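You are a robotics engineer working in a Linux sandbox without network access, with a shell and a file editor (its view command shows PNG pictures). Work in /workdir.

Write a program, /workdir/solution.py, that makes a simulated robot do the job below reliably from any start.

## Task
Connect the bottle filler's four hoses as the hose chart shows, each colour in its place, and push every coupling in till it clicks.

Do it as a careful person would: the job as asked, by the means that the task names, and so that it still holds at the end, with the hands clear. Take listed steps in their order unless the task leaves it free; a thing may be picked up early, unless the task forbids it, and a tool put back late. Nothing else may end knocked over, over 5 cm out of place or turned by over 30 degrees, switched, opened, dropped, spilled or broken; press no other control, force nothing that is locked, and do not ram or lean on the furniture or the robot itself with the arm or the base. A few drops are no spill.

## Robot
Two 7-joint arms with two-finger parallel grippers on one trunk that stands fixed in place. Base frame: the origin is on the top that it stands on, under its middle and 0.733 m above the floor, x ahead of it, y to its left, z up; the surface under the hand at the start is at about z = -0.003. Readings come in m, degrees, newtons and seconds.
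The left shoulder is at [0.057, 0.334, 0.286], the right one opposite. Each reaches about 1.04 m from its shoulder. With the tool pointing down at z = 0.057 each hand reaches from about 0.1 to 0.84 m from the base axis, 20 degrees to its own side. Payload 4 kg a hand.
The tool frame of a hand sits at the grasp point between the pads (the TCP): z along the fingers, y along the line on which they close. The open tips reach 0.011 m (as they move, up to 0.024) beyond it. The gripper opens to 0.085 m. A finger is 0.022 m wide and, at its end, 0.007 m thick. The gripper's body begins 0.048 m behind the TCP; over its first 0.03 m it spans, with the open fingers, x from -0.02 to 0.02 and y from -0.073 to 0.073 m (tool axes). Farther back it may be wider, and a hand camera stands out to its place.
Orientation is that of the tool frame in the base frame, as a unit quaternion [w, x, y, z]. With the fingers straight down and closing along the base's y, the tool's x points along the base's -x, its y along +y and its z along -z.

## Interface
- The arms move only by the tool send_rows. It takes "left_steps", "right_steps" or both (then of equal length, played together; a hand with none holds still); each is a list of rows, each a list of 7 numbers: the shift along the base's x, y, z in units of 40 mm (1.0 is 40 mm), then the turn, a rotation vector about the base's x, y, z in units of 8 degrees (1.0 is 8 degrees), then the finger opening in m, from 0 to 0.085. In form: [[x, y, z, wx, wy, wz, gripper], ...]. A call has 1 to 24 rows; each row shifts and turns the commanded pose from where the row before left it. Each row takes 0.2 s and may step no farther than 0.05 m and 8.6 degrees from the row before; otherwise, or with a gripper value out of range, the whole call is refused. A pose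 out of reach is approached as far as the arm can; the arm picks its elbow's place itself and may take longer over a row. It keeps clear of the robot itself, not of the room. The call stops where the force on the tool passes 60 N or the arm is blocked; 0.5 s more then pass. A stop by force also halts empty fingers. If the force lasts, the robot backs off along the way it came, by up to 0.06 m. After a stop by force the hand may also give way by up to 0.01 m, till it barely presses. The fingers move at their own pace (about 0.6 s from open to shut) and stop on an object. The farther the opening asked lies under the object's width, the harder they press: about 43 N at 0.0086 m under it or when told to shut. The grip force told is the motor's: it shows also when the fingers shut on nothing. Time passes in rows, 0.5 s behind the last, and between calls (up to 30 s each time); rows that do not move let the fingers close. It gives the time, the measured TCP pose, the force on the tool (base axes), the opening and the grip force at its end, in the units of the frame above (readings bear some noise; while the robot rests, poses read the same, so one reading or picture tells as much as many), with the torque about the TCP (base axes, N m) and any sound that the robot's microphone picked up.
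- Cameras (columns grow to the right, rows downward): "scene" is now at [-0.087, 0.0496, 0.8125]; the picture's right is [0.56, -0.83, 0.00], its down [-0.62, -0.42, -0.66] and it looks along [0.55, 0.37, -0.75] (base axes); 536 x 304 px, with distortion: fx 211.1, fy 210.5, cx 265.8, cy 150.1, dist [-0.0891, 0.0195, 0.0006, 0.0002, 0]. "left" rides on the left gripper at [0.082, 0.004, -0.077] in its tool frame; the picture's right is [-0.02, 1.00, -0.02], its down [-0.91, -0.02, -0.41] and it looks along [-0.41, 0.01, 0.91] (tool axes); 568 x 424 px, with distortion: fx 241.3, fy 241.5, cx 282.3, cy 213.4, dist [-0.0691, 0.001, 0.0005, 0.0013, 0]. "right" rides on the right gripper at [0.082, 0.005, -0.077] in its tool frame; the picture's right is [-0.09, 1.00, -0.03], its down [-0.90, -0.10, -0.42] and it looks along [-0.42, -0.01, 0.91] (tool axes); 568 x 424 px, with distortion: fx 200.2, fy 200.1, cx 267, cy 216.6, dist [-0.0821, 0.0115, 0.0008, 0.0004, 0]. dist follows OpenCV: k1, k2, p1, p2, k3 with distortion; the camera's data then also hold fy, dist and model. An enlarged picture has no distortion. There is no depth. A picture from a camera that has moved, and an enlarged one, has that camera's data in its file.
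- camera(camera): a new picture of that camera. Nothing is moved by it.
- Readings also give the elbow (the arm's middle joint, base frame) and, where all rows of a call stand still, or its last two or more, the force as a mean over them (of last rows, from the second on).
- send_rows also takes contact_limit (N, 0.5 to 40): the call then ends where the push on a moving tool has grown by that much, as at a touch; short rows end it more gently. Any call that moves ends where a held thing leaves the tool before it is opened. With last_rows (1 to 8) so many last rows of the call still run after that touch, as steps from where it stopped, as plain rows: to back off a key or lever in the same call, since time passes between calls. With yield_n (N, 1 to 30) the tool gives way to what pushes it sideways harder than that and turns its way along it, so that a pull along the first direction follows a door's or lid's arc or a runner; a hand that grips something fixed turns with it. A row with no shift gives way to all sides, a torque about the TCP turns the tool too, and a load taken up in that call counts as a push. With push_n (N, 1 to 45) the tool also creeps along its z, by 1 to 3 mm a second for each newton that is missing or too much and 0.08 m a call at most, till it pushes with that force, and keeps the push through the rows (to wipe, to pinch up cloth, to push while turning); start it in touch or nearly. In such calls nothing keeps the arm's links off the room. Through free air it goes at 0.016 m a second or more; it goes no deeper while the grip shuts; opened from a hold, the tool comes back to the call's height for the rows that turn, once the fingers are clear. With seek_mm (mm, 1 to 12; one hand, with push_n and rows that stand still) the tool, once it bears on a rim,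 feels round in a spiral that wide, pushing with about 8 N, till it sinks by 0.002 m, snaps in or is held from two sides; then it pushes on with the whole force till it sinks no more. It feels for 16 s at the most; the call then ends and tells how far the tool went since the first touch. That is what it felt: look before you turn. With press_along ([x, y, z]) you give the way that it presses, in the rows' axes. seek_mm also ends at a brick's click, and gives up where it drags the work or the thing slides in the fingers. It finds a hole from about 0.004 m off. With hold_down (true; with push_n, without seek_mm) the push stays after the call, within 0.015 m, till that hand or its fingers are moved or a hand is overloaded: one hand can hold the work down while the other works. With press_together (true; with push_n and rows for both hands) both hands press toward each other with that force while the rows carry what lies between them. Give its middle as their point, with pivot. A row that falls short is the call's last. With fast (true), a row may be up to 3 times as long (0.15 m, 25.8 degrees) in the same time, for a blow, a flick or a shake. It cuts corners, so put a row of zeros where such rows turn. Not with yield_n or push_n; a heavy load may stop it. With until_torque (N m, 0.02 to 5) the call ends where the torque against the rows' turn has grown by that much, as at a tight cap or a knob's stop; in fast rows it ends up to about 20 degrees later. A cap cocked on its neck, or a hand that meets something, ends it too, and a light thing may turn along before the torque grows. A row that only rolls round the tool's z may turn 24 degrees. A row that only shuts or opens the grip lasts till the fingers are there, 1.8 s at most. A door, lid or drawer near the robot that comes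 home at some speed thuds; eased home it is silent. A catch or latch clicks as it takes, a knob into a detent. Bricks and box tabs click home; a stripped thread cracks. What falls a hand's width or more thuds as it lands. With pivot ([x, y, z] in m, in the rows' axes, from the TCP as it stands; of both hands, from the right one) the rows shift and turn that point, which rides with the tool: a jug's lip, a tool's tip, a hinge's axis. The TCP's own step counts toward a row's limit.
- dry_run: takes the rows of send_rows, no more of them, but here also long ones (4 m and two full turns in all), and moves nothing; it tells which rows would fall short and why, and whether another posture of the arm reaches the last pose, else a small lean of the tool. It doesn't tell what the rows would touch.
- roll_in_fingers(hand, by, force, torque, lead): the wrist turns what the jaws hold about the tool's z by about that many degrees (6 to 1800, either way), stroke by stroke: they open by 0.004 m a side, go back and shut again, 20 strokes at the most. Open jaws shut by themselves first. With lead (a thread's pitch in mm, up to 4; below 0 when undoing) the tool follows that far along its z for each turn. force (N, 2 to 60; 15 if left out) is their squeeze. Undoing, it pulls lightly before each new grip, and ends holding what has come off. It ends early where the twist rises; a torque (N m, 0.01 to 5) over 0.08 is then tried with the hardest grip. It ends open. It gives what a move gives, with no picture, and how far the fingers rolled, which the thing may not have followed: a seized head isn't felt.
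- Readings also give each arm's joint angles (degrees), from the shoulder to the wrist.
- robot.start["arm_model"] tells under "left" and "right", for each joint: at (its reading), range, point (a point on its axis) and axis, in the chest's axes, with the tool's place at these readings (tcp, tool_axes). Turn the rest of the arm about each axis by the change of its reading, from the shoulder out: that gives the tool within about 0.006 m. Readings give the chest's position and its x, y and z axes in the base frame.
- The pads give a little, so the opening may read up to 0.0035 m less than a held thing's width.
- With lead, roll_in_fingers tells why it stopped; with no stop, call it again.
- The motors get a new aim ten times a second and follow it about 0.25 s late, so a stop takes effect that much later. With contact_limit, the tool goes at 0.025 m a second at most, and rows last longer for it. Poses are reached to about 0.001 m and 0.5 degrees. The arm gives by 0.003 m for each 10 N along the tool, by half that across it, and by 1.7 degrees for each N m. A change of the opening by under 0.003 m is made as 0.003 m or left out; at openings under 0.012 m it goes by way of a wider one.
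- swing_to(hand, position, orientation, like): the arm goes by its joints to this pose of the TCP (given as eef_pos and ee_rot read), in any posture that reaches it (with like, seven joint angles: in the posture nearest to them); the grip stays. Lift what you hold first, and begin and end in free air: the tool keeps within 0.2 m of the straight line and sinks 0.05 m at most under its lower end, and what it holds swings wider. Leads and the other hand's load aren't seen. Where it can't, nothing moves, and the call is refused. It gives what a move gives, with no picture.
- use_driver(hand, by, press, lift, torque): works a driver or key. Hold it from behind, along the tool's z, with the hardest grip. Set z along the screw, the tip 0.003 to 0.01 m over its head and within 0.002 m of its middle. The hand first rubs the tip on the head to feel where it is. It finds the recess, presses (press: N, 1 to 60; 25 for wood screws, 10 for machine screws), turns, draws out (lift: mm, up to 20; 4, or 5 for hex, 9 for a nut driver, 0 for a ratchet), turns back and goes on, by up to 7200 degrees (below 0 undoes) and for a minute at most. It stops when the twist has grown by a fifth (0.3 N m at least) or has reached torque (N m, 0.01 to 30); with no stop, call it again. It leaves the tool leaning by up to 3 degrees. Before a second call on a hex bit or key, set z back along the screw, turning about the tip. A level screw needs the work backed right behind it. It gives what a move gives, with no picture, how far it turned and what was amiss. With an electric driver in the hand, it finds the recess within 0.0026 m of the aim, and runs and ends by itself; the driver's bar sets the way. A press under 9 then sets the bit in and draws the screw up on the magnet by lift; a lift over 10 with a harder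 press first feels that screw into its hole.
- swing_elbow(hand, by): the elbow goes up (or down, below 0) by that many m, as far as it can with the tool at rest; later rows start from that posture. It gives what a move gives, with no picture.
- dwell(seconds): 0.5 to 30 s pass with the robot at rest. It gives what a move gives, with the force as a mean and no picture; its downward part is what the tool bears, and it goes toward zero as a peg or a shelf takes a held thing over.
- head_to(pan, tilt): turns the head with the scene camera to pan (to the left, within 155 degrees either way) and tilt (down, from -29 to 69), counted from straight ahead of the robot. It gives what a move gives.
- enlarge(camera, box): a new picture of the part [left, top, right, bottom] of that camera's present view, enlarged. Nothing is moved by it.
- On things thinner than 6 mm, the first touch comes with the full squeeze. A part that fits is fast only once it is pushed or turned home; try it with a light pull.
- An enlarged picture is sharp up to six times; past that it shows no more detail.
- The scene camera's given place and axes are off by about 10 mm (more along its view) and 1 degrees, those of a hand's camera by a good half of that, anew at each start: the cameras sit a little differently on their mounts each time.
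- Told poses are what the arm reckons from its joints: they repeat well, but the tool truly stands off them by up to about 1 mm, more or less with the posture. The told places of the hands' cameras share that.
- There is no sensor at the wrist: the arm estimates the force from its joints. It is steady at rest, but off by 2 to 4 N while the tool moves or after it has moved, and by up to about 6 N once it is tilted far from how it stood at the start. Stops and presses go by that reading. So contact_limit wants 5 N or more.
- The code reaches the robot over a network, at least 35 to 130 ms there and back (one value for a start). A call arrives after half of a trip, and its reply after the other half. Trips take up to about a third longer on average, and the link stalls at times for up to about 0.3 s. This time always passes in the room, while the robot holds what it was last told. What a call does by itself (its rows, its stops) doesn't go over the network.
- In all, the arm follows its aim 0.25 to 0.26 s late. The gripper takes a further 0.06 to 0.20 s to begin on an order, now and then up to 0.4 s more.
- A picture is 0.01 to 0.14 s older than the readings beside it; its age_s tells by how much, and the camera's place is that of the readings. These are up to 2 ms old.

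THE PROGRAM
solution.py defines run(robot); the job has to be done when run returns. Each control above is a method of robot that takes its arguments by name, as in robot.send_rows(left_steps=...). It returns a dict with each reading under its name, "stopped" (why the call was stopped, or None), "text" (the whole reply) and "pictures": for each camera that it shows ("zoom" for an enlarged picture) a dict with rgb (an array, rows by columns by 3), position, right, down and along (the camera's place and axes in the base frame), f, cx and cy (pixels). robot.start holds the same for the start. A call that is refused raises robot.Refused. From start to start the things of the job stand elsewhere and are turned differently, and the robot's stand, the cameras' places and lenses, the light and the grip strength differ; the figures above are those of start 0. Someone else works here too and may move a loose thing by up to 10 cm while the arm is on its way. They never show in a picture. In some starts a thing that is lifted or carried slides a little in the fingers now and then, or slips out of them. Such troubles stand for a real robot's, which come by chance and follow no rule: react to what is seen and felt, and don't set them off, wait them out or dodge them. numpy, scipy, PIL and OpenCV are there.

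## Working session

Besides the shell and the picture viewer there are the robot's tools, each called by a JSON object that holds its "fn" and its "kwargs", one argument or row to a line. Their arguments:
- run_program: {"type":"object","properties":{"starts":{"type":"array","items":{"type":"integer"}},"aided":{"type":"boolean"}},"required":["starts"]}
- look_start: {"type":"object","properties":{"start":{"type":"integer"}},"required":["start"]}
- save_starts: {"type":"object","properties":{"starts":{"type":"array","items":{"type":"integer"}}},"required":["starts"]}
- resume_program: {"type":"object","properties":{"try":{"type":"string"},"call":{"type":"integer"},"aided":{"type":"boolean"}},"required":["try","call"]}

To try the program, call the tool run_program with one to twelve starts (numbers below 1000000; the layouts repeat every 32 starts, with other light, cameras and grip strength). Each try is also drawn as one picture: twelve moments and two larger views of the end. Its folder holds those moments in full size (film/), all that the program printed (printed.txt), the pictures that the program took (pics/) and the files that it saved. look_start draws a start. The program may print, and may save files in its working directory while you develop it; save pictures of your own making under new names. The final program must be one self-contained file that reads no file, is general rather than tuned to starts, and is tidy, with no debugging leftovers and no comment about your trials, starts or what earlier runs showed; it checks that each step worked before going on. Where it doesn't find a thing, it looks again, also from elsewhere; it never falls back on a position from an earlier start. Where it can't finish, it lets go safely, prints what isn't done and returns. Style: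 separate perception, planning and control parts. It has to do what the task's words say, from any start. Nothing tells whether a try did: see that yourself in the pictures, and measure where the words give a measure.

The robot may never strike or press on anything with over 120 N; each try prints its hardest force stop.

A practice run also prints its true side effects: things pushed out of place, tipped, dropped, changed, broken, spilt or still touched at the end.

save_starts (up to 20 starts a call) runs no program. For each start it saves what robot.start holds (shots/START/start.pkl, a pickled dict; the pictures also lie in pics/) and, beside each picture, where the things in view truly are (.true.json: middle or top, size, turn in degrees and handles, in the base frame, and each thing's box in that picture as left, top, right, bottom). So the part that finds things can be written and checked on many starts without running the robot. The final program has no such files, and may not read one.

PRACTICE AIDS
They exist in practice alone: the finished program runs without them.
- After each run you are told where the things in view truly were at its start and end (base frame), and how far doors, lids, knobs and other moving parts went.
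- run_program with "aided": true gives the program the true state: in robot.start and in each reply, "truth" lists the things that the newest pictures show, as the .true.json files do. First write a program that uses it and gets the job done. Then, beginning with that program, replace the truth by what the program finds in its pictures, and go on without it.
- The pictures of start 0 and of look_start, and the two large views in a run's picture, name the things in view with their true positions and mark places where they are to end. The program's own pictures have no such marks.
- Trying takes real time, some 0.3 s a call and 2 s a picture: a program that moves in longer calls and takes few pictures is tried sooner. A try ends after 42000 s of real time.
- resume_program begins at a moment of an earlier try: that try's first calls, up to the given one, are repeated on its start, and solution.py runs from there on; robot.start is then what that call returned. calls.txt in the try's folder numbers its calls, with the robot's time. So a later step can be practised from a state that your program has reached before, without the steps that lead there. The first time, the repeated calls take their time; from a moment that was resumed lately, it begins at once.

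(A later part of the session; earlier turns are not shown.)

View /workdir/tmp/b.png

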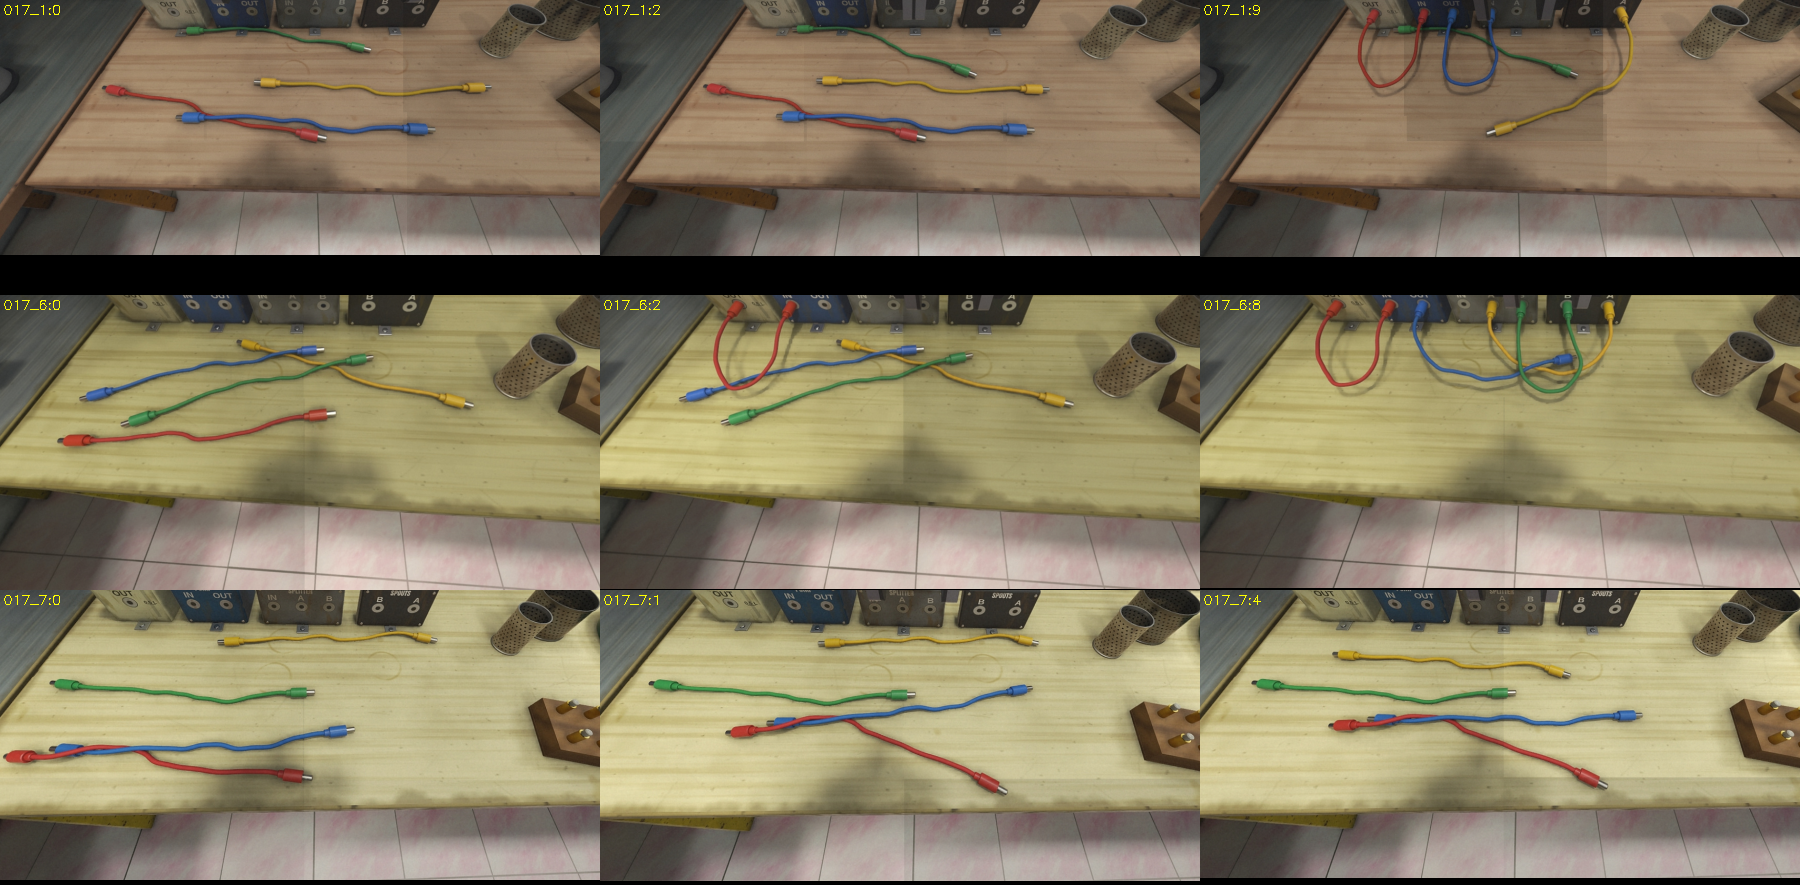

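```bash
cd /workdir && wc -l src/*.py && cat build.sh && cat src/g_control.py
```

```text
  114 src/a_geometry.py
   73 src/b_view.py
  142 src/c_1sockets.py
   83 src/c_2chart.py
  233 src/c_3hoses.py
   76 src/d_kinematics.py
  102 src/e_1space.py
  369 src/e_2moves.py
  144 src/g_control.py
   83 src/h_1setup.py
  231 src/h_2job.py
 1650 total
#!/bin/bash
# usage: build.sh [extra dev files]
cd /workdir
cat src/[a-z]_*.py "$@" > solution.py
python3 -m py_compile solution.py && wc -l solution.py
cat src/[a-z]_*.py > dev/lib.py
# ======================================================================================
# Control
# ======================================================================================

class Hand:
    """One arm with its gripper and camera."""

    ROW_SHIFT, ROW_TURN, MOST_ROWS = 0.04, 8.0, 24
    OPEN = 0.085

    def __init__(self, robot, side):
        self.robot, self.side = robot, side
        self.kinematics = Kinematics(side, robot.start)
        self.opening = self.OPEN
        self.clicks = 0
        self.reading = robot.start
        self.lens = robot.start["pictures"][side]
        self.told_mount = self.pose.inverse().carry(camera_pose(self.lens))
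        self.camera_error = mount_error(np.zeros(6))
        corners = np.array([(0, 0), np.shape(self.lens["rgb"])[1::-1]])
        self.field = np.clip((corners - [self.lens["cx"], self.lens["cy"]]) / self.lens["f"],
                             [-1.2, -0.9], [1.2, 0.9])

    @property
    def mount(self):
        return self.told_mount.carry(self.camera_error)

    @property
    def pose(self):
        w, x, y, z = self.reading[f"{self.side}_ee_rot"]
        return Pose(np.array(self.reading[f"{self.side}_eef_pos"], float),
                    Rotation.from_quat([x, y, z, w]).as_matrix())

    @property
    def width(self):
        return self.reading[f"{self.side}_width"]

    @property
    def joints(self):
        return np.array(self.reading[f"{self.side}_joint angles"])

    @property
    def force(self):
        return np.array(self.reading.get(f"{self.side}_mean force", self.reading[f"{self.side}_force"]))

    def _note(self, reply):
        self.reading = reply
        self.clicks += any(sound in str(reply.get("heard")) for sound in ("snap", "click"))
        return not reply["stopped"]

    def _rows(self, poses, step, swing):
        rows, last = [], self.pose
        for pose in poses:
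            shift, spin = pose.at - last.at, turn_between(last.axes, pose.axes)
            count = max(1, int(np.ceil(max(length(shift) / step, length(spin) / swing))))
            row = np.concatenate([shift / self.ROW_SHIFT, spin / self.ROW_TURN]) / count
            rows += [row.tolist() + [self.opening]] * count
            last = pose
        return rows

    def _still(self, count):
        return [[0.0] * 6 + [self.opening]] * count

    def _send(self, rows, **options):
        return self.robot.send_rows(**{f"{self.side}_steps": rows}, **options)

    def can_follow(self, poses):
        """Whether the arm, from its present posture, reaches these poses one after another."""
        reply = self.robot.dry_run(**{f"{self.side}_steps": self._rows(poses, 4.0, 180.0)})
        return "fall short" not in reply["text"]

    def follow(self, poses, step=0.04, swing=8.0, settle=1, **options):
        """Goes straight from pose to pose; tells whether nothing stopped the arm."""
        rows = self._rows(poses, step, swing) + self._still(settle)
        for first in range(0, len(rows), self.MOST_ROWS):
            if not self._note(self._send(rows[first:first + self.MOST_ROWS], **options)):
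                return False
        return True

    def swing(self, pose, joints):
        x, y, z, w = Rotation.from_matrix(pose.axes).as_quat().tolist()
        try:
            return self._note(self.robot.swing_to(hand=self.side, position=pose.at.tolist(),
                                                  orientation=[w, x, y, z], like=joints.tolist()))
        except self.robot.Refused:
            return False

    def travel(self, pose, onward=()):
        """Goes through free air to a pose, in a posture that suits the poses after it."""
        joints, room = self.kinematics.posture([pose, *onward])
        if room > 0 and self.swing(pose, joints):
            return self.follow([pose])
        return self.can_follow([pose]) and self.follow([pose], settle=2)

    def touch(self, pose):
        """Goes gently toward a pose until it meets something; tells how far short it ended."""
        self.follow([pose], step=0.004, contact_limit=8)
        return length(self.pose.at - pose.at)

    def set_fingers(self, opening):
        self.opening = opening
        return self._note(self._send(self._still(2)))

    def push(self, way, force):
        """Presses with a force along a way, giving way to whatever pushes sideways."""
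        return self._note(self._send(self._still(5), push_n=force, press_along=way.tolist(), yield_n=3))

    def seek(self, way, force):
        """Feels for a hole along a way and presses into it."""
        return self._note(self._send(self._still(3), push_n=force, press_along=way.tolist(), seek_mm=7))

    def come_to_rest(self):
        for _ in range(6):
            before = self.pose
            self._note(self.robot.dwell(seconds=0.5))
            if length(self.pose.at - before.at) < 0.0004 and length(turn_between(before.axes, self.pose.axes)) < 0.2:
                return

    def look(self, points, focal=520.0):
        """A view, enlarged to about this focal length, of the part that holds these points."""
        self.come_to_rest()
        lens = self.lens
        size, centre = np.array(np.shape(lens["rgb"])[1::-1]), np.array([lens["cx"], lens["cy"]])
        k1, k2 = lens.get("dist", (0.0, 0.0))[:2]
        local = self.pose.carry(self.mount).inward(points)
        slopes = local[:, :2] / np.maximum(local[:, 2:], 0.01)
        low = np.clip(slopes.min(0), 1.1 * self.field[0], self.field[1] - 0.2)
        high = np.clip(slopes.max(0), low + 0.2, 1.1 * self.field[1])
        counts = np.maximum(np.ceil((high - low) * focal / size - 0.2), 1).astype(int)
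        span = (high - low) / counts
        tiles = []
        for place in np.ndindex(*counts):
            part = lattice(low + span * place - 0.01, low + span * place + span + 0.01, 3)
            square = (part ** 2).sum(1, keepdims=True)
            pixels = part * (1 + k1 * square + k2 * square ** 2) * lens["f"] + centre
            first = np.clip(pixels.min(0), 0, size - 30)
            box = [int(edge) for edge in (*first, *np.clip(pixels.max(0) + 1, first + 30, size))]
            tiles.append(self.robot.enlarge(camera=self.side, box=box)["pictures"]["zoom"])
        view = View.stitched(tiles, low, high, focal).corrected(self.camera_error)
        view.clear[view.silhouette(self.pose.outward(lattice(low - 0.002, high + 0.002))
                                   for low, high in finger_boxes(self.width))] = 0
        return view
```

```bash
cd /workdir && cat src/h_2job.py
```

```text
# ======================================================================================
# The job: connecting the hoses
# ======================================================================================

# Sets of camera standpoints in the row's frame; the next set is taken where one shows too little.
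SURVEY_STANDPOINTS = (((0.38, -0.33, 0.36), (0.22, -0.10, 0.35), (0.06, -0.31, 0.36)),
                      ((0.42, -0.15, 0.32), (0.25, -0.43, 0.32), (0.04, -0.14, 0.33)))
MOST_MOVES = 40
ENTERING_FORCE = 16
FIRST_FORCES, PRESSING_FORCES = (21, 26), (24, 30, 35, 40, 45)


class Fitter:
    """Carries out single moves and checks each of their steps."""

    def __init__(self, hand, row, palette):
        self.hand, self.row, self.palette = hand, row, palette
        self.clicks_before = hand.clicks

    def has_clicked(self):
        return self.hand.clicks > self.clicks_before

    def close_sight(self, coupling):
        view = self.hand.look(coupling.frame.outward(lattice([-0.035, -0.022, -0.018], [0.035, 0.022, 0.018])), 700)
        return Sight(view, self.palette.masks(view), coupling.colour)

    def confirm(self, expected):
        """A lying coupling's exact place, seen from just above it; None if it isn't there any more."""
        found, match = fit_coupling(expected, [self.close_sight(expected)], self.row.scale,
                                    (0.005, 0.005, 0.0003, 1.0, 10.0))
        return found if match > 0.6 and length(found.at - expected.at) < 0.007 else None

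    def check_hold(self, held):
        """The held coupling in the tool's frame, after any small slip; None if it has slipped far."""
        pose, above = self.hand.pose, np.cross(held.ahead, [0, 1, 0])
        rise = nose_rise(held.placed(pose), pose.axes @ above, self.close_sight(held.placed(pose)), self.row.scale)
        if rise is None or abs(rise) > 0.007:
            return None
        return replace(held, at=held.at + above * (rise - np.clip(rise, -0.0006, 0.0006)))

    def holds_barrel(self):
        return -0.003 < self.hand.width - 2 * BARREL_RADIUS * self.row.scale < 0.002

    def gap(self, held, socket):
        return (seated(self.row, socket, held.colour).at - self.hand.pose.outward(held.at)) @ self.row.inward

    def approach(self, move):
        hand = self.hand
        hand.opening = move.grip.opening
        return (hand.travel(move.entry, move.poses[1:]) and hand.can_follow(move.poses[1:])
                and hand.follow([move.grip.raised(HOVER)], step=0.03))

    def descend(self, grip):
        return self.hand.follow([grip.raised(0.02)], step=0.015) and self.hand.touch(grip.pose) < 0.003

    def rise(self, above=UP):
        """Goes up into free air, well off the filler."""
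        hand = self.hand
        clear = hand.pose.shifted(above * 0.045)
        high = over(clear)
        hand.follow([clear], step=0.015, settle=0)
        back = high.shifted(0.04 * UP - self.row.inward * max(self.row.frame.inward(high.at)[1] + 0.12, 0))
        hand.follow([high, back] if hand.can_follow([high, back]) else [high], settle=0)

    def let_go(self, above=UP):
        self.hand.set_fingers(max(RELEASE_OPENING, self.hand.opening))
        self.rise(above)

    def pick_up(self, move):
        """Takes the move's coupling; gives it in the tool's frame, or None with the hand withdrawn."""
        hand, expected = self.hand, move.coupling
        found = self.approach(move) and self.confirm(expected)
        if found:
            grip = replace(move.grip, pose=found.frame.carry(expected.frame.inverse()).carry(move.grip.pose))
            if self.descend(grip):
                held = found.placed(hand.pose.inverse())
                if hand.set_fingers(0.0) and self.holds_barrel():
                    return Coupling(held.colour, held.at * [1, 0, 1], unit(held.ahead * [1, 0, 1]))
        self.let_go(move.grip.above)
        return None

    def carry(self, route):
        return self.hand.follow(route, step=0.016, swing=6.0) and self.holds_barrel()

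    def lay_down(self):
        hand = self.hand
        lowest = hand.pose.outward(hand_points(0.017))[:, 2].min()
        hand.touch(hand.pose.shifted(UP * (self.row.frame.at[2] + 0.002 - lowest)))
        self.let_go()

    def push_home(self, forces):
        """Pushes harder and harder until the coupling clicks."""
        for force in forces:
            if self.has_clicked() or not self.hand.push(self.row.inward, force):
                break
        self.hand.come_to_rest()

    def insert(self, gripped, move):
        """Brings the held coupling so deep into its socket that it stays there."""
        hand, row = self.hand, self.row
        for _ in range(2):
            held = self.check_hold(gripped)
            if held is None:
                return False
            for gap in (0.012, 0.003):
                goal = seated(row, move.socket, held.colour, STEM_LENGTH * row.scale + gap)
                hand.follow([bringing(held, goal, move.roll)], step=0.008)
            self.clicks_before = hand.clicks
            hand.seek(row.inward, ENTERING_FORCE)
            if self.gap(held, move.socket) < 0.85 * STEM_LENGTH * row.scale:
                self.push_home(FIRST_FORCES)
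            if self.has_clicked() or self.gap(held, move.socket) < 2 * CATCH_GAP:
                return True
            if not self.carry([hand.pose.shifted(-0.015 * row.inward), move.route[-1]]):
                return False
        return False

    def press_with(self, grip):
        if self.hand.set_fingers(0.0) and self.holds_barrel():
            self.push_home(PRESSING_FORCES)
        self.let_go(grip.above)

    def plug(self, move):
        hand, held = self.hand, self.pick_up(move)
        if held is None:
            return False
        if not self.carry(move.route):
            self.let_go()
            return False
        if not self.insert(held, move):
            self.carry(move.route[::-1])
            self.lay_down()
            return False
        hand.set_fingers(RELEASE_OPENING)
        for grip in move.regrips:
            if not self.has_clicked() and hand.can_follow([grip.pose]):
                hand.follow([grip.pose], step=0.005, swing=5.0)
                hand.follow([grip.pose])
                self.press_with(grip)
                return True
        self.let_go(leaving(self.row, move.roll))
        return True

    def press(self, move):
        if self.approach(move) and self.descend(move.grip):
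            self.press_with(move.grip)
        else:
            self.let_go(move.grip.above)
        return self.has_clicked()

    def shift(self, move):
        if self.pick_up(move) is None:
            return False
        carried = self.carry(move.route)
        self.lay_down()
        return carried

    def rake(self, move):
        done = self.approach(move) and self.descend(move.grip) and self.hand.follow(move.route, step=0.01)
        self.rise()
        return done


class Job:
    """Looks at the bench and makes the best move, until every coupling has clicked."""

    def __init__(self, hand, row, chart):
        self.hand, self.row, self.chart = hand, row, chart
        self.palette = None
        self.filled, self.clicked, self.setbacks = set(), set(), []

    def survey(self, standpoints):
        hand, row = self.hand, self.row
        region = row.frame.outward([*lattice([-0.12, -0.36, 0.01], [0.63, 0.0, 0.03], 5),
                                    *lattice([-0.02, -0.04, 0.04], [0.52, 0.0, 0.075], 3)])
        views = [hand.look(region, 480) for standpoint in standpoints
                 if hand.travel(viewpoint(hand, row, standpoint, region))]
        if len(views) < 2:
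            return None
        self.palette = self.palette or bench_palette(views, row)
        return Survey(views, self.palette, row)

    def review(self, survey):
        """Takes back what the pictures show not to hold."""
        for socket in sorted(self.filled):
            gap = survey.seat_gap(socket, self.chart[socket])
            if (gap is None or gap > STEM_LENGTH) and survey.is_empty(socket):
                self.filled.discard(socket)
            if socket not in self.filled or (gap or 0) > 0.004:
                self.clicked.discard(socket)

    def perform(self, move):
        fitter = Fitter(self.hand, self.row, self.palette)
        if not getattr(fitter, move.kind)(move):
            self.setbacks.append(move)
        elif move.socket >= 0:
            self.filled.add(move.socket)
            if fitter.has_clicked():
                self.clicked.add(move.socket)

    def connect(self):
        vain_looks = 0
        for _ in range(MOST_MOVES):
            survey = self.survey(SURVEY_STANDPOINTS[vain_looks % len(SURVEY_STANDPOINTS)])
            moves = []
            if survey:
                self.review(survey)
                if len(self.clicked) == len(self.chart):
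                    return
                moves = Planner(self.hand.kinematics, self.row, self.chart, survey, self.filled, self.clicked,
                                self.setbacks).moves()
            vain_looks = 0 if moves else vain_looks + 1
            if vain_looks > len(SURVEY_STANDPOINTS):
                raise CannotFinish("no loose coupling can be taken")
            if moves:
                self.perform(moves[0])
        raise CannotFinish("too many moves have failed")

    def unfinished(self):
        return [f"{self.chart[socket]} hose in {name}" for socket, name in enumerate(SOCKET_NAMES)
                if socket not in self.clicked]


def run(robot):
    job = None
    try:
        job = Job(*prepare(robot))
        job.connect()
        print("All four hoses are connected, and every coupling has clicked.")
    except (CannotFinish, robot.Refused) as reason:
        print(f"Stopped: {reason}. Not done: {', '.join(job.unfinished()) if job else 'all hoses'}.")
```

```bash
cd /workdir && cat src/e_2moves.py
```

```text
# ======================================================================================
# Planning: the next move
# ======================================================================================

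HOVER = 0.055
STAGING_GAP = STEM_LENGTH + 0.022
RELEASE_OPENING = 0.025
CATCH_GAP = 0.004


def holding(at, ahead, tilt, roll, sink, back=0.002):
    """The tool pose whose pads cross a barrel's axis `sink` beyond the TCP and `back` behind its middle."""
    axes = tool_axes(ahead, tilt, roll)
    return Pose(at - back * ahead - sink * axes[:, 2], axes)


def pressing(coupling, tilt, roll):
    """A steep hold from behind, in which the wrist can bear a hard push."""
    return holding(coupling.at, coupling.ahead, tilt, roll, 0.013, 0.009)


def bringing(held, goal, roll):
    """The tool pose that brings a held coupling, given in the tool's frame, to a goal."""
    axes = tool_axes(goal.ahead, np.degrees(np.arctan2(held.ahead[2], -held.ahead[0])), roll)
    return Pose(goal.at - axes @ held.at, axes)


def leaving(row, roll):
    """The way out for open fingers round a coupling in its socket."""
    return unit(turn(row.inward, roll) @ UP - 0.3 * row.inward)


def over(pose):
    """The place in free air above a pose."""
    return pose.shifted(UP * max(0.17 - pose.at[2], 0.03))


@dataclass
class Grip:
    pose: Pose
    above: np.ndarray
    opening: float
    tilt: float = 0.0
    roll: float = 0.0
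    sink: float = 0.0
    cost: float = 0.0

    def raised(self, by):
        return self.pose.shifted(self.above * by)

    def descent(self):
        return [self.raised(by) for by in (HOVER, 0.035, 0.02, 0.008, 0.0)]


@dataclass
class Move:
    """One thing to do: plug a coupling in, press it home, shift it, or rake it off a housing."""
    kind: str
    coupling: Coupling
    grip: Grip
    route: list
    cost: float
    socket: int = -1
    roll: float = 0.0
    regrips: tuple = ()

    @property
    def entry(self):
        return over(self.grip.raised(HOVER))

    @property
    def poses(self):
        return [self.entry, self.grip.raised(HOVER), self.grip.pose, *self.route]


class Planner:
    """Weighs all moves that are open now. A cost of about 3 means that trouble is likely."""

    def __init__(self, kinematics, row, chart, survey, filled, clicked, setbacks):
        self.kinematics, self.row, self.chart = kinematics, row, chart
        self.filled, self.clicked, self.setbacks = filled, clicked, setbacks
        self.space = Space(row, survey, filled)
        self.loose = [coupling for coupling in survey.couplings if self.open_sockets(coupling.colour)
                      and all(length(coupling.at - seated(row, socket, "").at) > 0.02 for socket in filled)]

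    def moves(self):
        options = {colour: self.options(colour) for colour in COLOURS}
        needed = [coupling for coupling in self.loose
                  if all(move.coupling is coupling for move in options[coupling.colour][:1])]
        moves = [replace(move, cost=move.cost + (move.kind == "plug") * self.crowding_cost(move.coupling, needed))
                 for move in itertools.chain(*options.values())]
        presses = filter(None, (self.press(socket) for socket in self.filled - self.clicked))
        return self.ranked([*presses, *moves])

    def options(self, colour):
        """What can be done with one hose: plug an end in or, where that is hard, make it easier."""
        ends = [coupling for coupling in self.loose if coupling.colour == colour]
        moves = list(filter(None, map(self.plug, ends)))
        wanted = [move for move in moves if self.is_wanted(move.coupling)]
        if not any(move.grip.cost + self.grudge(move) < 3 for move in wanted):
            # An end that is merely hemmed in by other hoses may come free as those are plugged in.
            moves += [replace(move, cost=move.cost + 3.0 * bool(wanted))
                      for move in filter(None, [*map(self.rake, ends), *map(self.shift, ends)])]
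        return self.ranked(moves)

    def ranked(self, moves):
        return sorted(moves, key=lambda move: move.cost + self.grudge(move))

    def grudge(self, move):
        """Extra cost of a move that has already failed at this place."""
        return 2.0 * sum(old.kind == move.kind and old.coupling.colour == move.coupling.colour
                         and length(old.coupling.at - move.coupling.at) < 0.03 for old in self.setbacks)

    # ---- which end goes where

    def open_sockets(self, colour):
        return [socket for socket, due in enumerate(self.chart) if due == colour and socket not in self.filled]

    def leads_up(self, coupling):
        return coupling.ahead @ self.row.along > 0

    def socket_for(self, coupling):
        """Each end takes the socket on its own side, so that the hose makes a plain loop."""
        return self.open_sockets(coupling.colour)[-1 if self.leads_up(coupling) else 0]

    def course_after(self, coupling):
        """Roughly how the hose runs once this end is in: places along and into the row."""
        own, other = sorted((socket for socket, due in enumerate(self.chart) if due == coupling.colour),
                            key=lambda socket: socket != self.socket_for(coupling))
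        first, last = self.row.frame.inward(self.row.sockets[[own, other]])[:, 0]
        if other in self.filled:
            depth = 0.195 - 0.25 * abs(last - first)
            angles = np.linspace(0, np.pi, 20)
            return np.column_stack([first + (last - first) * (1 - np.cos(angles)) / 2, -depth * np.sin(angles)])
        angles = np.linspace(0, 0.42 * np.pi, 20)
        trail = -0.32 if self.leads_up(coupling) else 0.32
        return np.column_stack([first + trail * (1 - np.cos(angles)), -0.24 * np.sin(angles)])

    def stray_cost(self, coupling):
        """Cost of the other end's coming to rest far out toward either end of the bench."""
        return 45 * max(abs(self.course_after(coupling)[-1, 0] - 0.27) - 0.19, 0) * self.is_first(coupling)

    def is_first(self, coupling):
        return len(self.open_sockets(coupling.colour)) == 2

    def is_wanted(self, coupling):
        return self.stray_cost(coupling) < 1

    def is_hung_up(self, colour):
        """Whether a hose that is in no socket runs up over the housings."""
        _, into, up = self.space.places[self.space.owners == colour].T
        return len(self.open_sockets(colour)) == 2 and np.sum((into > -0.06) & (up > 0.06)) > 3

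    # ---- what a move does to the other hoses

    def burden_cost(self, coupling):
        """Cost of the hoses that lie on this one, the more the nearer to the end that is lifted."""
        space = self.space
        own = space.places[space.owners == coupling.colour]
        distance, nearest = cKDTree(own[:, :2]).query(space.places[:, :2])
        on_top = (distance < 0.007) & (space.places[:, 2] > own[nearest, 2] + 0.0035)
        reach = length(space.points - coupling.at)
        return sum(np.interp(reach[on_top & (space.owners == colour)].min(), [0.03, 0.12, 0.3], [4, 2, 1])
                   for colour in set(space.owners[on_top]) - {coupling.colour})

    def crowding_cost(self, coupling, needed):
        """Cost of fencing in sockets and ends that are still needed, and of sweeping loose hoses outward."""
        space, course, socket = self.space, self.course_after(coupling), self.socket_for(coupling)
        # The hand leans over the last socket but one to reach the last, so the last goes first.
        cost = 3.0 * (socket == len(self.chart) - 2 and socket + 1 not in self.filled)
        weight = 2.0 if self.is_first(coupling) else 4.0
        for other in needed:
            place = self.row.frame.inward(other.at)[:2]
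            outside = length(course - place).min() if self.is_first(coupling) else -cv2.pointPolygonTest(
                np.float32(course * 1000), (place * 1000).tolist(), True) / 1000
            cost += (other.colour != coupling.colour) * np.interp(outside, [0.01, 0.05], [weight, 0])
        if self.is_first(coupling):
            own = space.places[space.owners == coupling.colour]
            tail = own[np.argmax(length(own - self.row.frame.inward(coupling.at))), :2]
            track = np.linspace(tail, course[-1], 20)
            in_way = space.lying & (cKDTree(track).query(space.places[:, :2])[0] < 0.02)
            cost += 0.8 * len(set(space.owners[in_way]) - {coupling.colour})
        else:
            first, last = np.flatnonzero(np.array(self.chart) == coupling.colour)
            cost += 1.5 * len(set(range(first + 1, last)) - self.filled)
        return cost

    # ---- grips and routes

    def grips(self, coupling, least_contact):
        """The ways to take a coupling by its barrel, best first."""
        row, space = self.row, self.space
        width = 2 * BARREL_RADIUS * row.scale
        _, into, up = row.frame.inward(coupling.at)
        floor = row.frame.at[2] if up > width / 2 - 0.004 else -1.0
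        others = (space.owners != coupling.colour) | (~space.lying & (length(space.points - coupling.at) > 0.16))
        found = []
        for tilt, roll, slack in itertools.product((42, 32, 25, 17, 8), range(-21, 22, 7), (0.011, 0.006)):
            opening = round(width + slack, 3)
            pose = holding(coupling.at, coupling.ahead, tilt, roll, 0.0)
            if pose.axes[2, 2] > -0.3:
                continue
            tips = pose.outward(lattice([-0.011, -opening / 2 - 0.007, tip_reach(width)],
                                        [0.011, opening / 2 + 0.007, tip_reach(width)]))
            sink = max((floor + 0.0004 - tips[:, 2].min()) / -pose.axes[2, 2], 0.015)
            contact = 0.010 + min((tip_reach(width) - sink) / np.sin(np.radians(tilt)), 0.011)
            pose = holding(coupling.at, coupling.ahead, tilt, roll, sink)
            grip = Grip(pose, unit(UP - tool_axes(coupling.ahead, 0, roll)[:, 2] * 2), opening, tilt, roll, sink)
            camera_height = pose.outward(lattice(*PALM_BOXES[-1]))[:, 2].min() - row.frame.at[2]
            clearance = space.clearance([grip.raised(HOVER), pose], opening)
            if contact < least_contact or camera_height < 0.015 or clearance < 0.002:
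                continue
            between_pads = [[-0.011, -opening / 2, 0.0], [0.011, opening / 2, tip_reach(width)]]
            lying, raised = space.intrusion(grip.descent(), opening, others, [between_pads])
            grip.cost = (0.02 * abs(tilt - 26) + 0.025 * abs(roll) + 0.2 * (slack < 0.01)
                         + 100 * max(0.008 - clearance, 0) + 700 * lying + 120 * raised)
            found.append(grip)
        rooms = self.kinematics.room([grip.pose for grip in found]) if found else []
        return sorted((grip for grip, room in zip(found, rooms) if room > 3), key=lambda grip: grip.cost)

    def routes(self, coupling, grip, goal, goal_roll, heights):
        """Ways to carry a coupling to a goal without turning it through the hand's dead sector."""
        frame = self.row.frame
        first, last = frame.inward(coupling.at), frame.inward(goal.at)
        facing = heading_of(self.row.inward)
        begin, end = (wrap(heading_of(way) - facing) for way in (coupling.ahead, goal.ahead))
        for height, lead in itertools.product(heights, (1.0, 2.0)):
            route = []
            for share in np.linspace(0, 1, 9):
                early, turned = 1 - (1 - share) ** 1.5, 1 - (1 - share) ** lead
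                place = first + (last - first) * [share, share if self.is_first(coupling) else early, 0]
                ahead = direction(facing + begin + (end - begin) * turned, pitch_of(coupling.ahead) * (1 - early))
                route.append(holding(frame.outward([*place[:2], max(height, first[2])]), ahead, grip.tilt,
                                     grip.roll + (goal_roll - grip.roll) * turned, grip.sink))
            yield route + [holding(goal.at, goal.ahead, grip.tilt, goal_roll, grip.sink)], 8 * (height - heights[0])

    def carry(self, kind, coupling, grip, goal, roll, heights, onward=()):
        """The cheapest move that brings a gripped coupling to a goal, or None."""
        others = self.space.owners != coupling.colour
        load = [[-0.028, -0.009, 0.0], [0.03, 0.009, 0.03]]
        best = None
        for route, cost in self.routes(coupling, grip, goal, roll, heights):
            move = Move(kind, coupling, grip, route, grip.cost + cost, roll=roll)
            room = self.kinematics.posture([*move.poses, *onward])[1]
            if room < 2 or self.space.clearance([move.entry, *route], 0.017) < 0.002:
                continue
            raised = self.space.intrusion(route[1:-1], 0.017, others, [load])[1]
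            move.cost += 0.08 * max(14 - room, 0) + 60 * raised
            if best is None or move.cost < best.cost - 0.05:
                best = move
        return best

    def rolls_at(self, socket, hold, space=None):
        """Rolls about a socket's axis in which the hand can push a coupling home, best first."""
        found = []
        for roll in range(-42, 25, 6):
            poses = [hold(seated(self.row, socket, "", gap), roll) for gap in (0.02, -0.003)]
            room = self.kinematics.posture(poses)[1]
            clearance = (space or self.space).clearance([hold(seated(self.row, socket, "", CATCH_GAP), roll)],
                                                        RELEASE_OPENING)
            if room > 1 and clearance > -0.004:
                found.append((0.012 * abs(roll) + 0.06 * max(14 - room, 0) + 400 * max(0.001 - clearance, 0), roll))
        return sorted(found)

    # ---- the four kinds of move

    def plug(self, coupling):
        socket = self.socket_for(coupling)
        if self.is_hung_up(coupling.colour) or self.stray_cost(coupling) > 5:
            return None
        goal, moves = seated(self.row, socket, coupling.colour, STAGING_GAP), []
        for grip in first_of_each_tilt(self.grips(coupling, 0.011)):
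            def hold(there, roll, grip=grip):
                return holding(there.at, there.ahead, grip.tilt, roll, grip.sink)

            for cost, roll in self.rolls_at(socket, hold)[:3]:
                move = self.carry("plug", coupling, grip, goal, roll, (self.row.height, self.row.height + 0.035),
                                  [hold(seated(self.row, socket, ""), roll)])
                if move:
                    moves.append(replace(move, socket=socket, cost=move.cost + cost))
                    break
        if not moves:
            return None
        best = min(moves, key=lambda move: move.cost)
        best.regrips = sorted(self.pressing_grips(socket), key=lambda grip: grip.cost + 0.02 * abs(grip.roll - best.roll))
        best.cost += self.stray_cost(coupling) + self.burden_cost(coupling) + 1.5 * self.is_first(coupling)
        return best

    def pressing_grips(self, socket):
        coupling = seated(self.row, socket, self.chart[socket], CATCH_GAP)
        found = [Grip(pressing(coupling, tilt, roll), leaving(self.row, roll), RELEASE_OPENING, tilt, roll,
                      cost=cost + 0.05 * (48 - tilt))
                 for tilt in (48, 41, 34)
                 for cost, roll in self.rolls_at(socket, lambda there, roll, tilt=tilt: pressing(there, tilt, roll))[:2]]
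        return sorted(found, key=lambda grip: grip.cost)

    def press(self, socket):
        coupling = seated(self.row, socket, self.chart[socket], CATCH_GAP)
        return next((Move("press", coupling, grip, [], 0.0, socket)
                     for grip in self.pressing_grips(socket)), None)

    def awkwardness(self, places, colour):
        """How ill each of these places on the bench suits an end that is to be picked up."""
        others = self.space.places[self.space.owners != colour, :2]
        cramped = np.maximum(0.045 - cKDTree(others).query(places)[0], 0)
        return 50 * cramped + 40 * length(places - np.clip(places, [0.0, -0.25], [0.5, -0.08]))

    def shift(self, coupling):
        """Lays an end down elsewhere, to free it or to draw the hose's other end after it."""
        row, space = self.row, self.space
        here = row.frame.inward(coupling.at)[:2]
        goals = lattice([-0.06, -0.26], [0.54, -0.08], 13)
        travel = length(goals - here)
        costs = 4 * travel + self.awkwardness(goals, coupling.colour) * (1.0 if self.is_wanted(coupling) else 0.4)
        if self.is_first(coupling):
            own = space.places[space.owners == coupling.colour, :2]
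            tail = own[np.argmax(length(own - here))]
            ways, drawn = unit(goals - tail), length(goals - tail) - HOSE_SPAN
            hung_up = self.is_hung_up(coupling.colour)
            if hung_up or not self.is_wanted(coupling):
                costs += 0.6 * self.awkwardness(tail + ways * np.maximum(drawn, 0)[:, None], coupling.colour)
            costs += 60 * np.maximum(0.05 * hung_up - drawn, 0) + 10 * (ways @ unit(here - tail) < 0.3)
        else:
            anchor = next(socket for socket in self.filled if self.chart[socket] == coupling.colour)
            tail = row.frame.inward(row.sockets[anchor])[:2] - [0, 0.06]
            ways = np.tile(unit((coupling.ahead @ row.frame.axes)[:2]), (len(goals), 1))
            costs += 60 * np.maximum(np.abs(length(goals - tail) - 0.29) - 0.02, 0)
        grips = first_of_each_tilt(self.grips(coupling, 0.006))
        for index in [index for index in np.argsort(costs) if travel[index] > 0.04][:3]:
            goal = Coupling(coupling.colour, row.frame.outward([*goals[index], 0.018]), row.frame.axes[:, :2] @ ways[index])
            for grip in grips:
                move = self.carry("shift", coupling, grip, goal, grip.roll, (0.028, 0.06))
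                if move:
                    return replace(move, cost=move.cost + 1.2 + 0.4 * costs[index] + 0.5 * self.burden_cost(coupling))
        return None

    def rake(self, coupling):
        """Draws an end away from the housings with shut finger tips set down behind its hose."""
        row, space = self.row, self.space
        stroke = 0.095 + row.frame.inward(coupling.at)[1]
        own = (space.owners == coupling.colour) & space.lying & ((space.points - coupling.at) @ coupling.ahead < 0)
        if stroke < 0.02 or not own.any():
            return None
        reach = length(space.points[own] - coupling.at)
        best, base_cost = None, 0.6 if self.is_wanted(coupling) else 2.5
        for behind, gap, (tilt, lean), side in itertools.product(
                (0.03, 0.05, 0.07, 0.1), (0.02, 0.014), ((0, 32), (0, 42), (15, 36), (28, 40)), (1, -1)):
            spot = space.points[own][np.argmin(np.abs(reach - behind))]
            axes = tool_axes(side * row.along, tilt, side * lean)
            pose = Pose(spot + gap * row.inward - tip_reach(0) * axes[:, 2], axes)
            pose = pose.shifted(UP * (row.frame.at[2] + 0.0003 - pose.outward(hand_points(0.0))[:, 2].min()))
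            grip = Grip(pose, unit(UP - 0.05 * row.inward), 0.0)
            route = [pose.shifted(-row.inward * (gap + stroke) * share) for share in (0.25, 0.5, 0.75, 1.0)]
            move = Move("rake", coupling, grip, route, base_cost + 8 * behind + 0.01 * tilt + 0.2 * (gap < 0.02))
            if (best and move.cost >= best.cost) or space.clearance(move.poses, 0.0) < 0.001:
                continue
            room = self.kinematics.posture(move.poses)[1]
            landing = space.intrusion(grip.descent(), 0.0, space.lying)[0]
            lying, raised = space.intrusion([pose, *route], 0.0, space.owners != coupling.colour)
            move.cost += 0.08 * max(14 - room, 0) + 700 * landing + 200 * min(lying, 0.008) + 120 * raised
            if room > 2 and (best is None or move.cost < best.cost):
                best = move
        return best


def first_of_each_tilt(grips):
    return sorted({grip.tilt: grip for grip in reversed(grips)}.values(), key=lambda grip: grip.cost)[:3]
```

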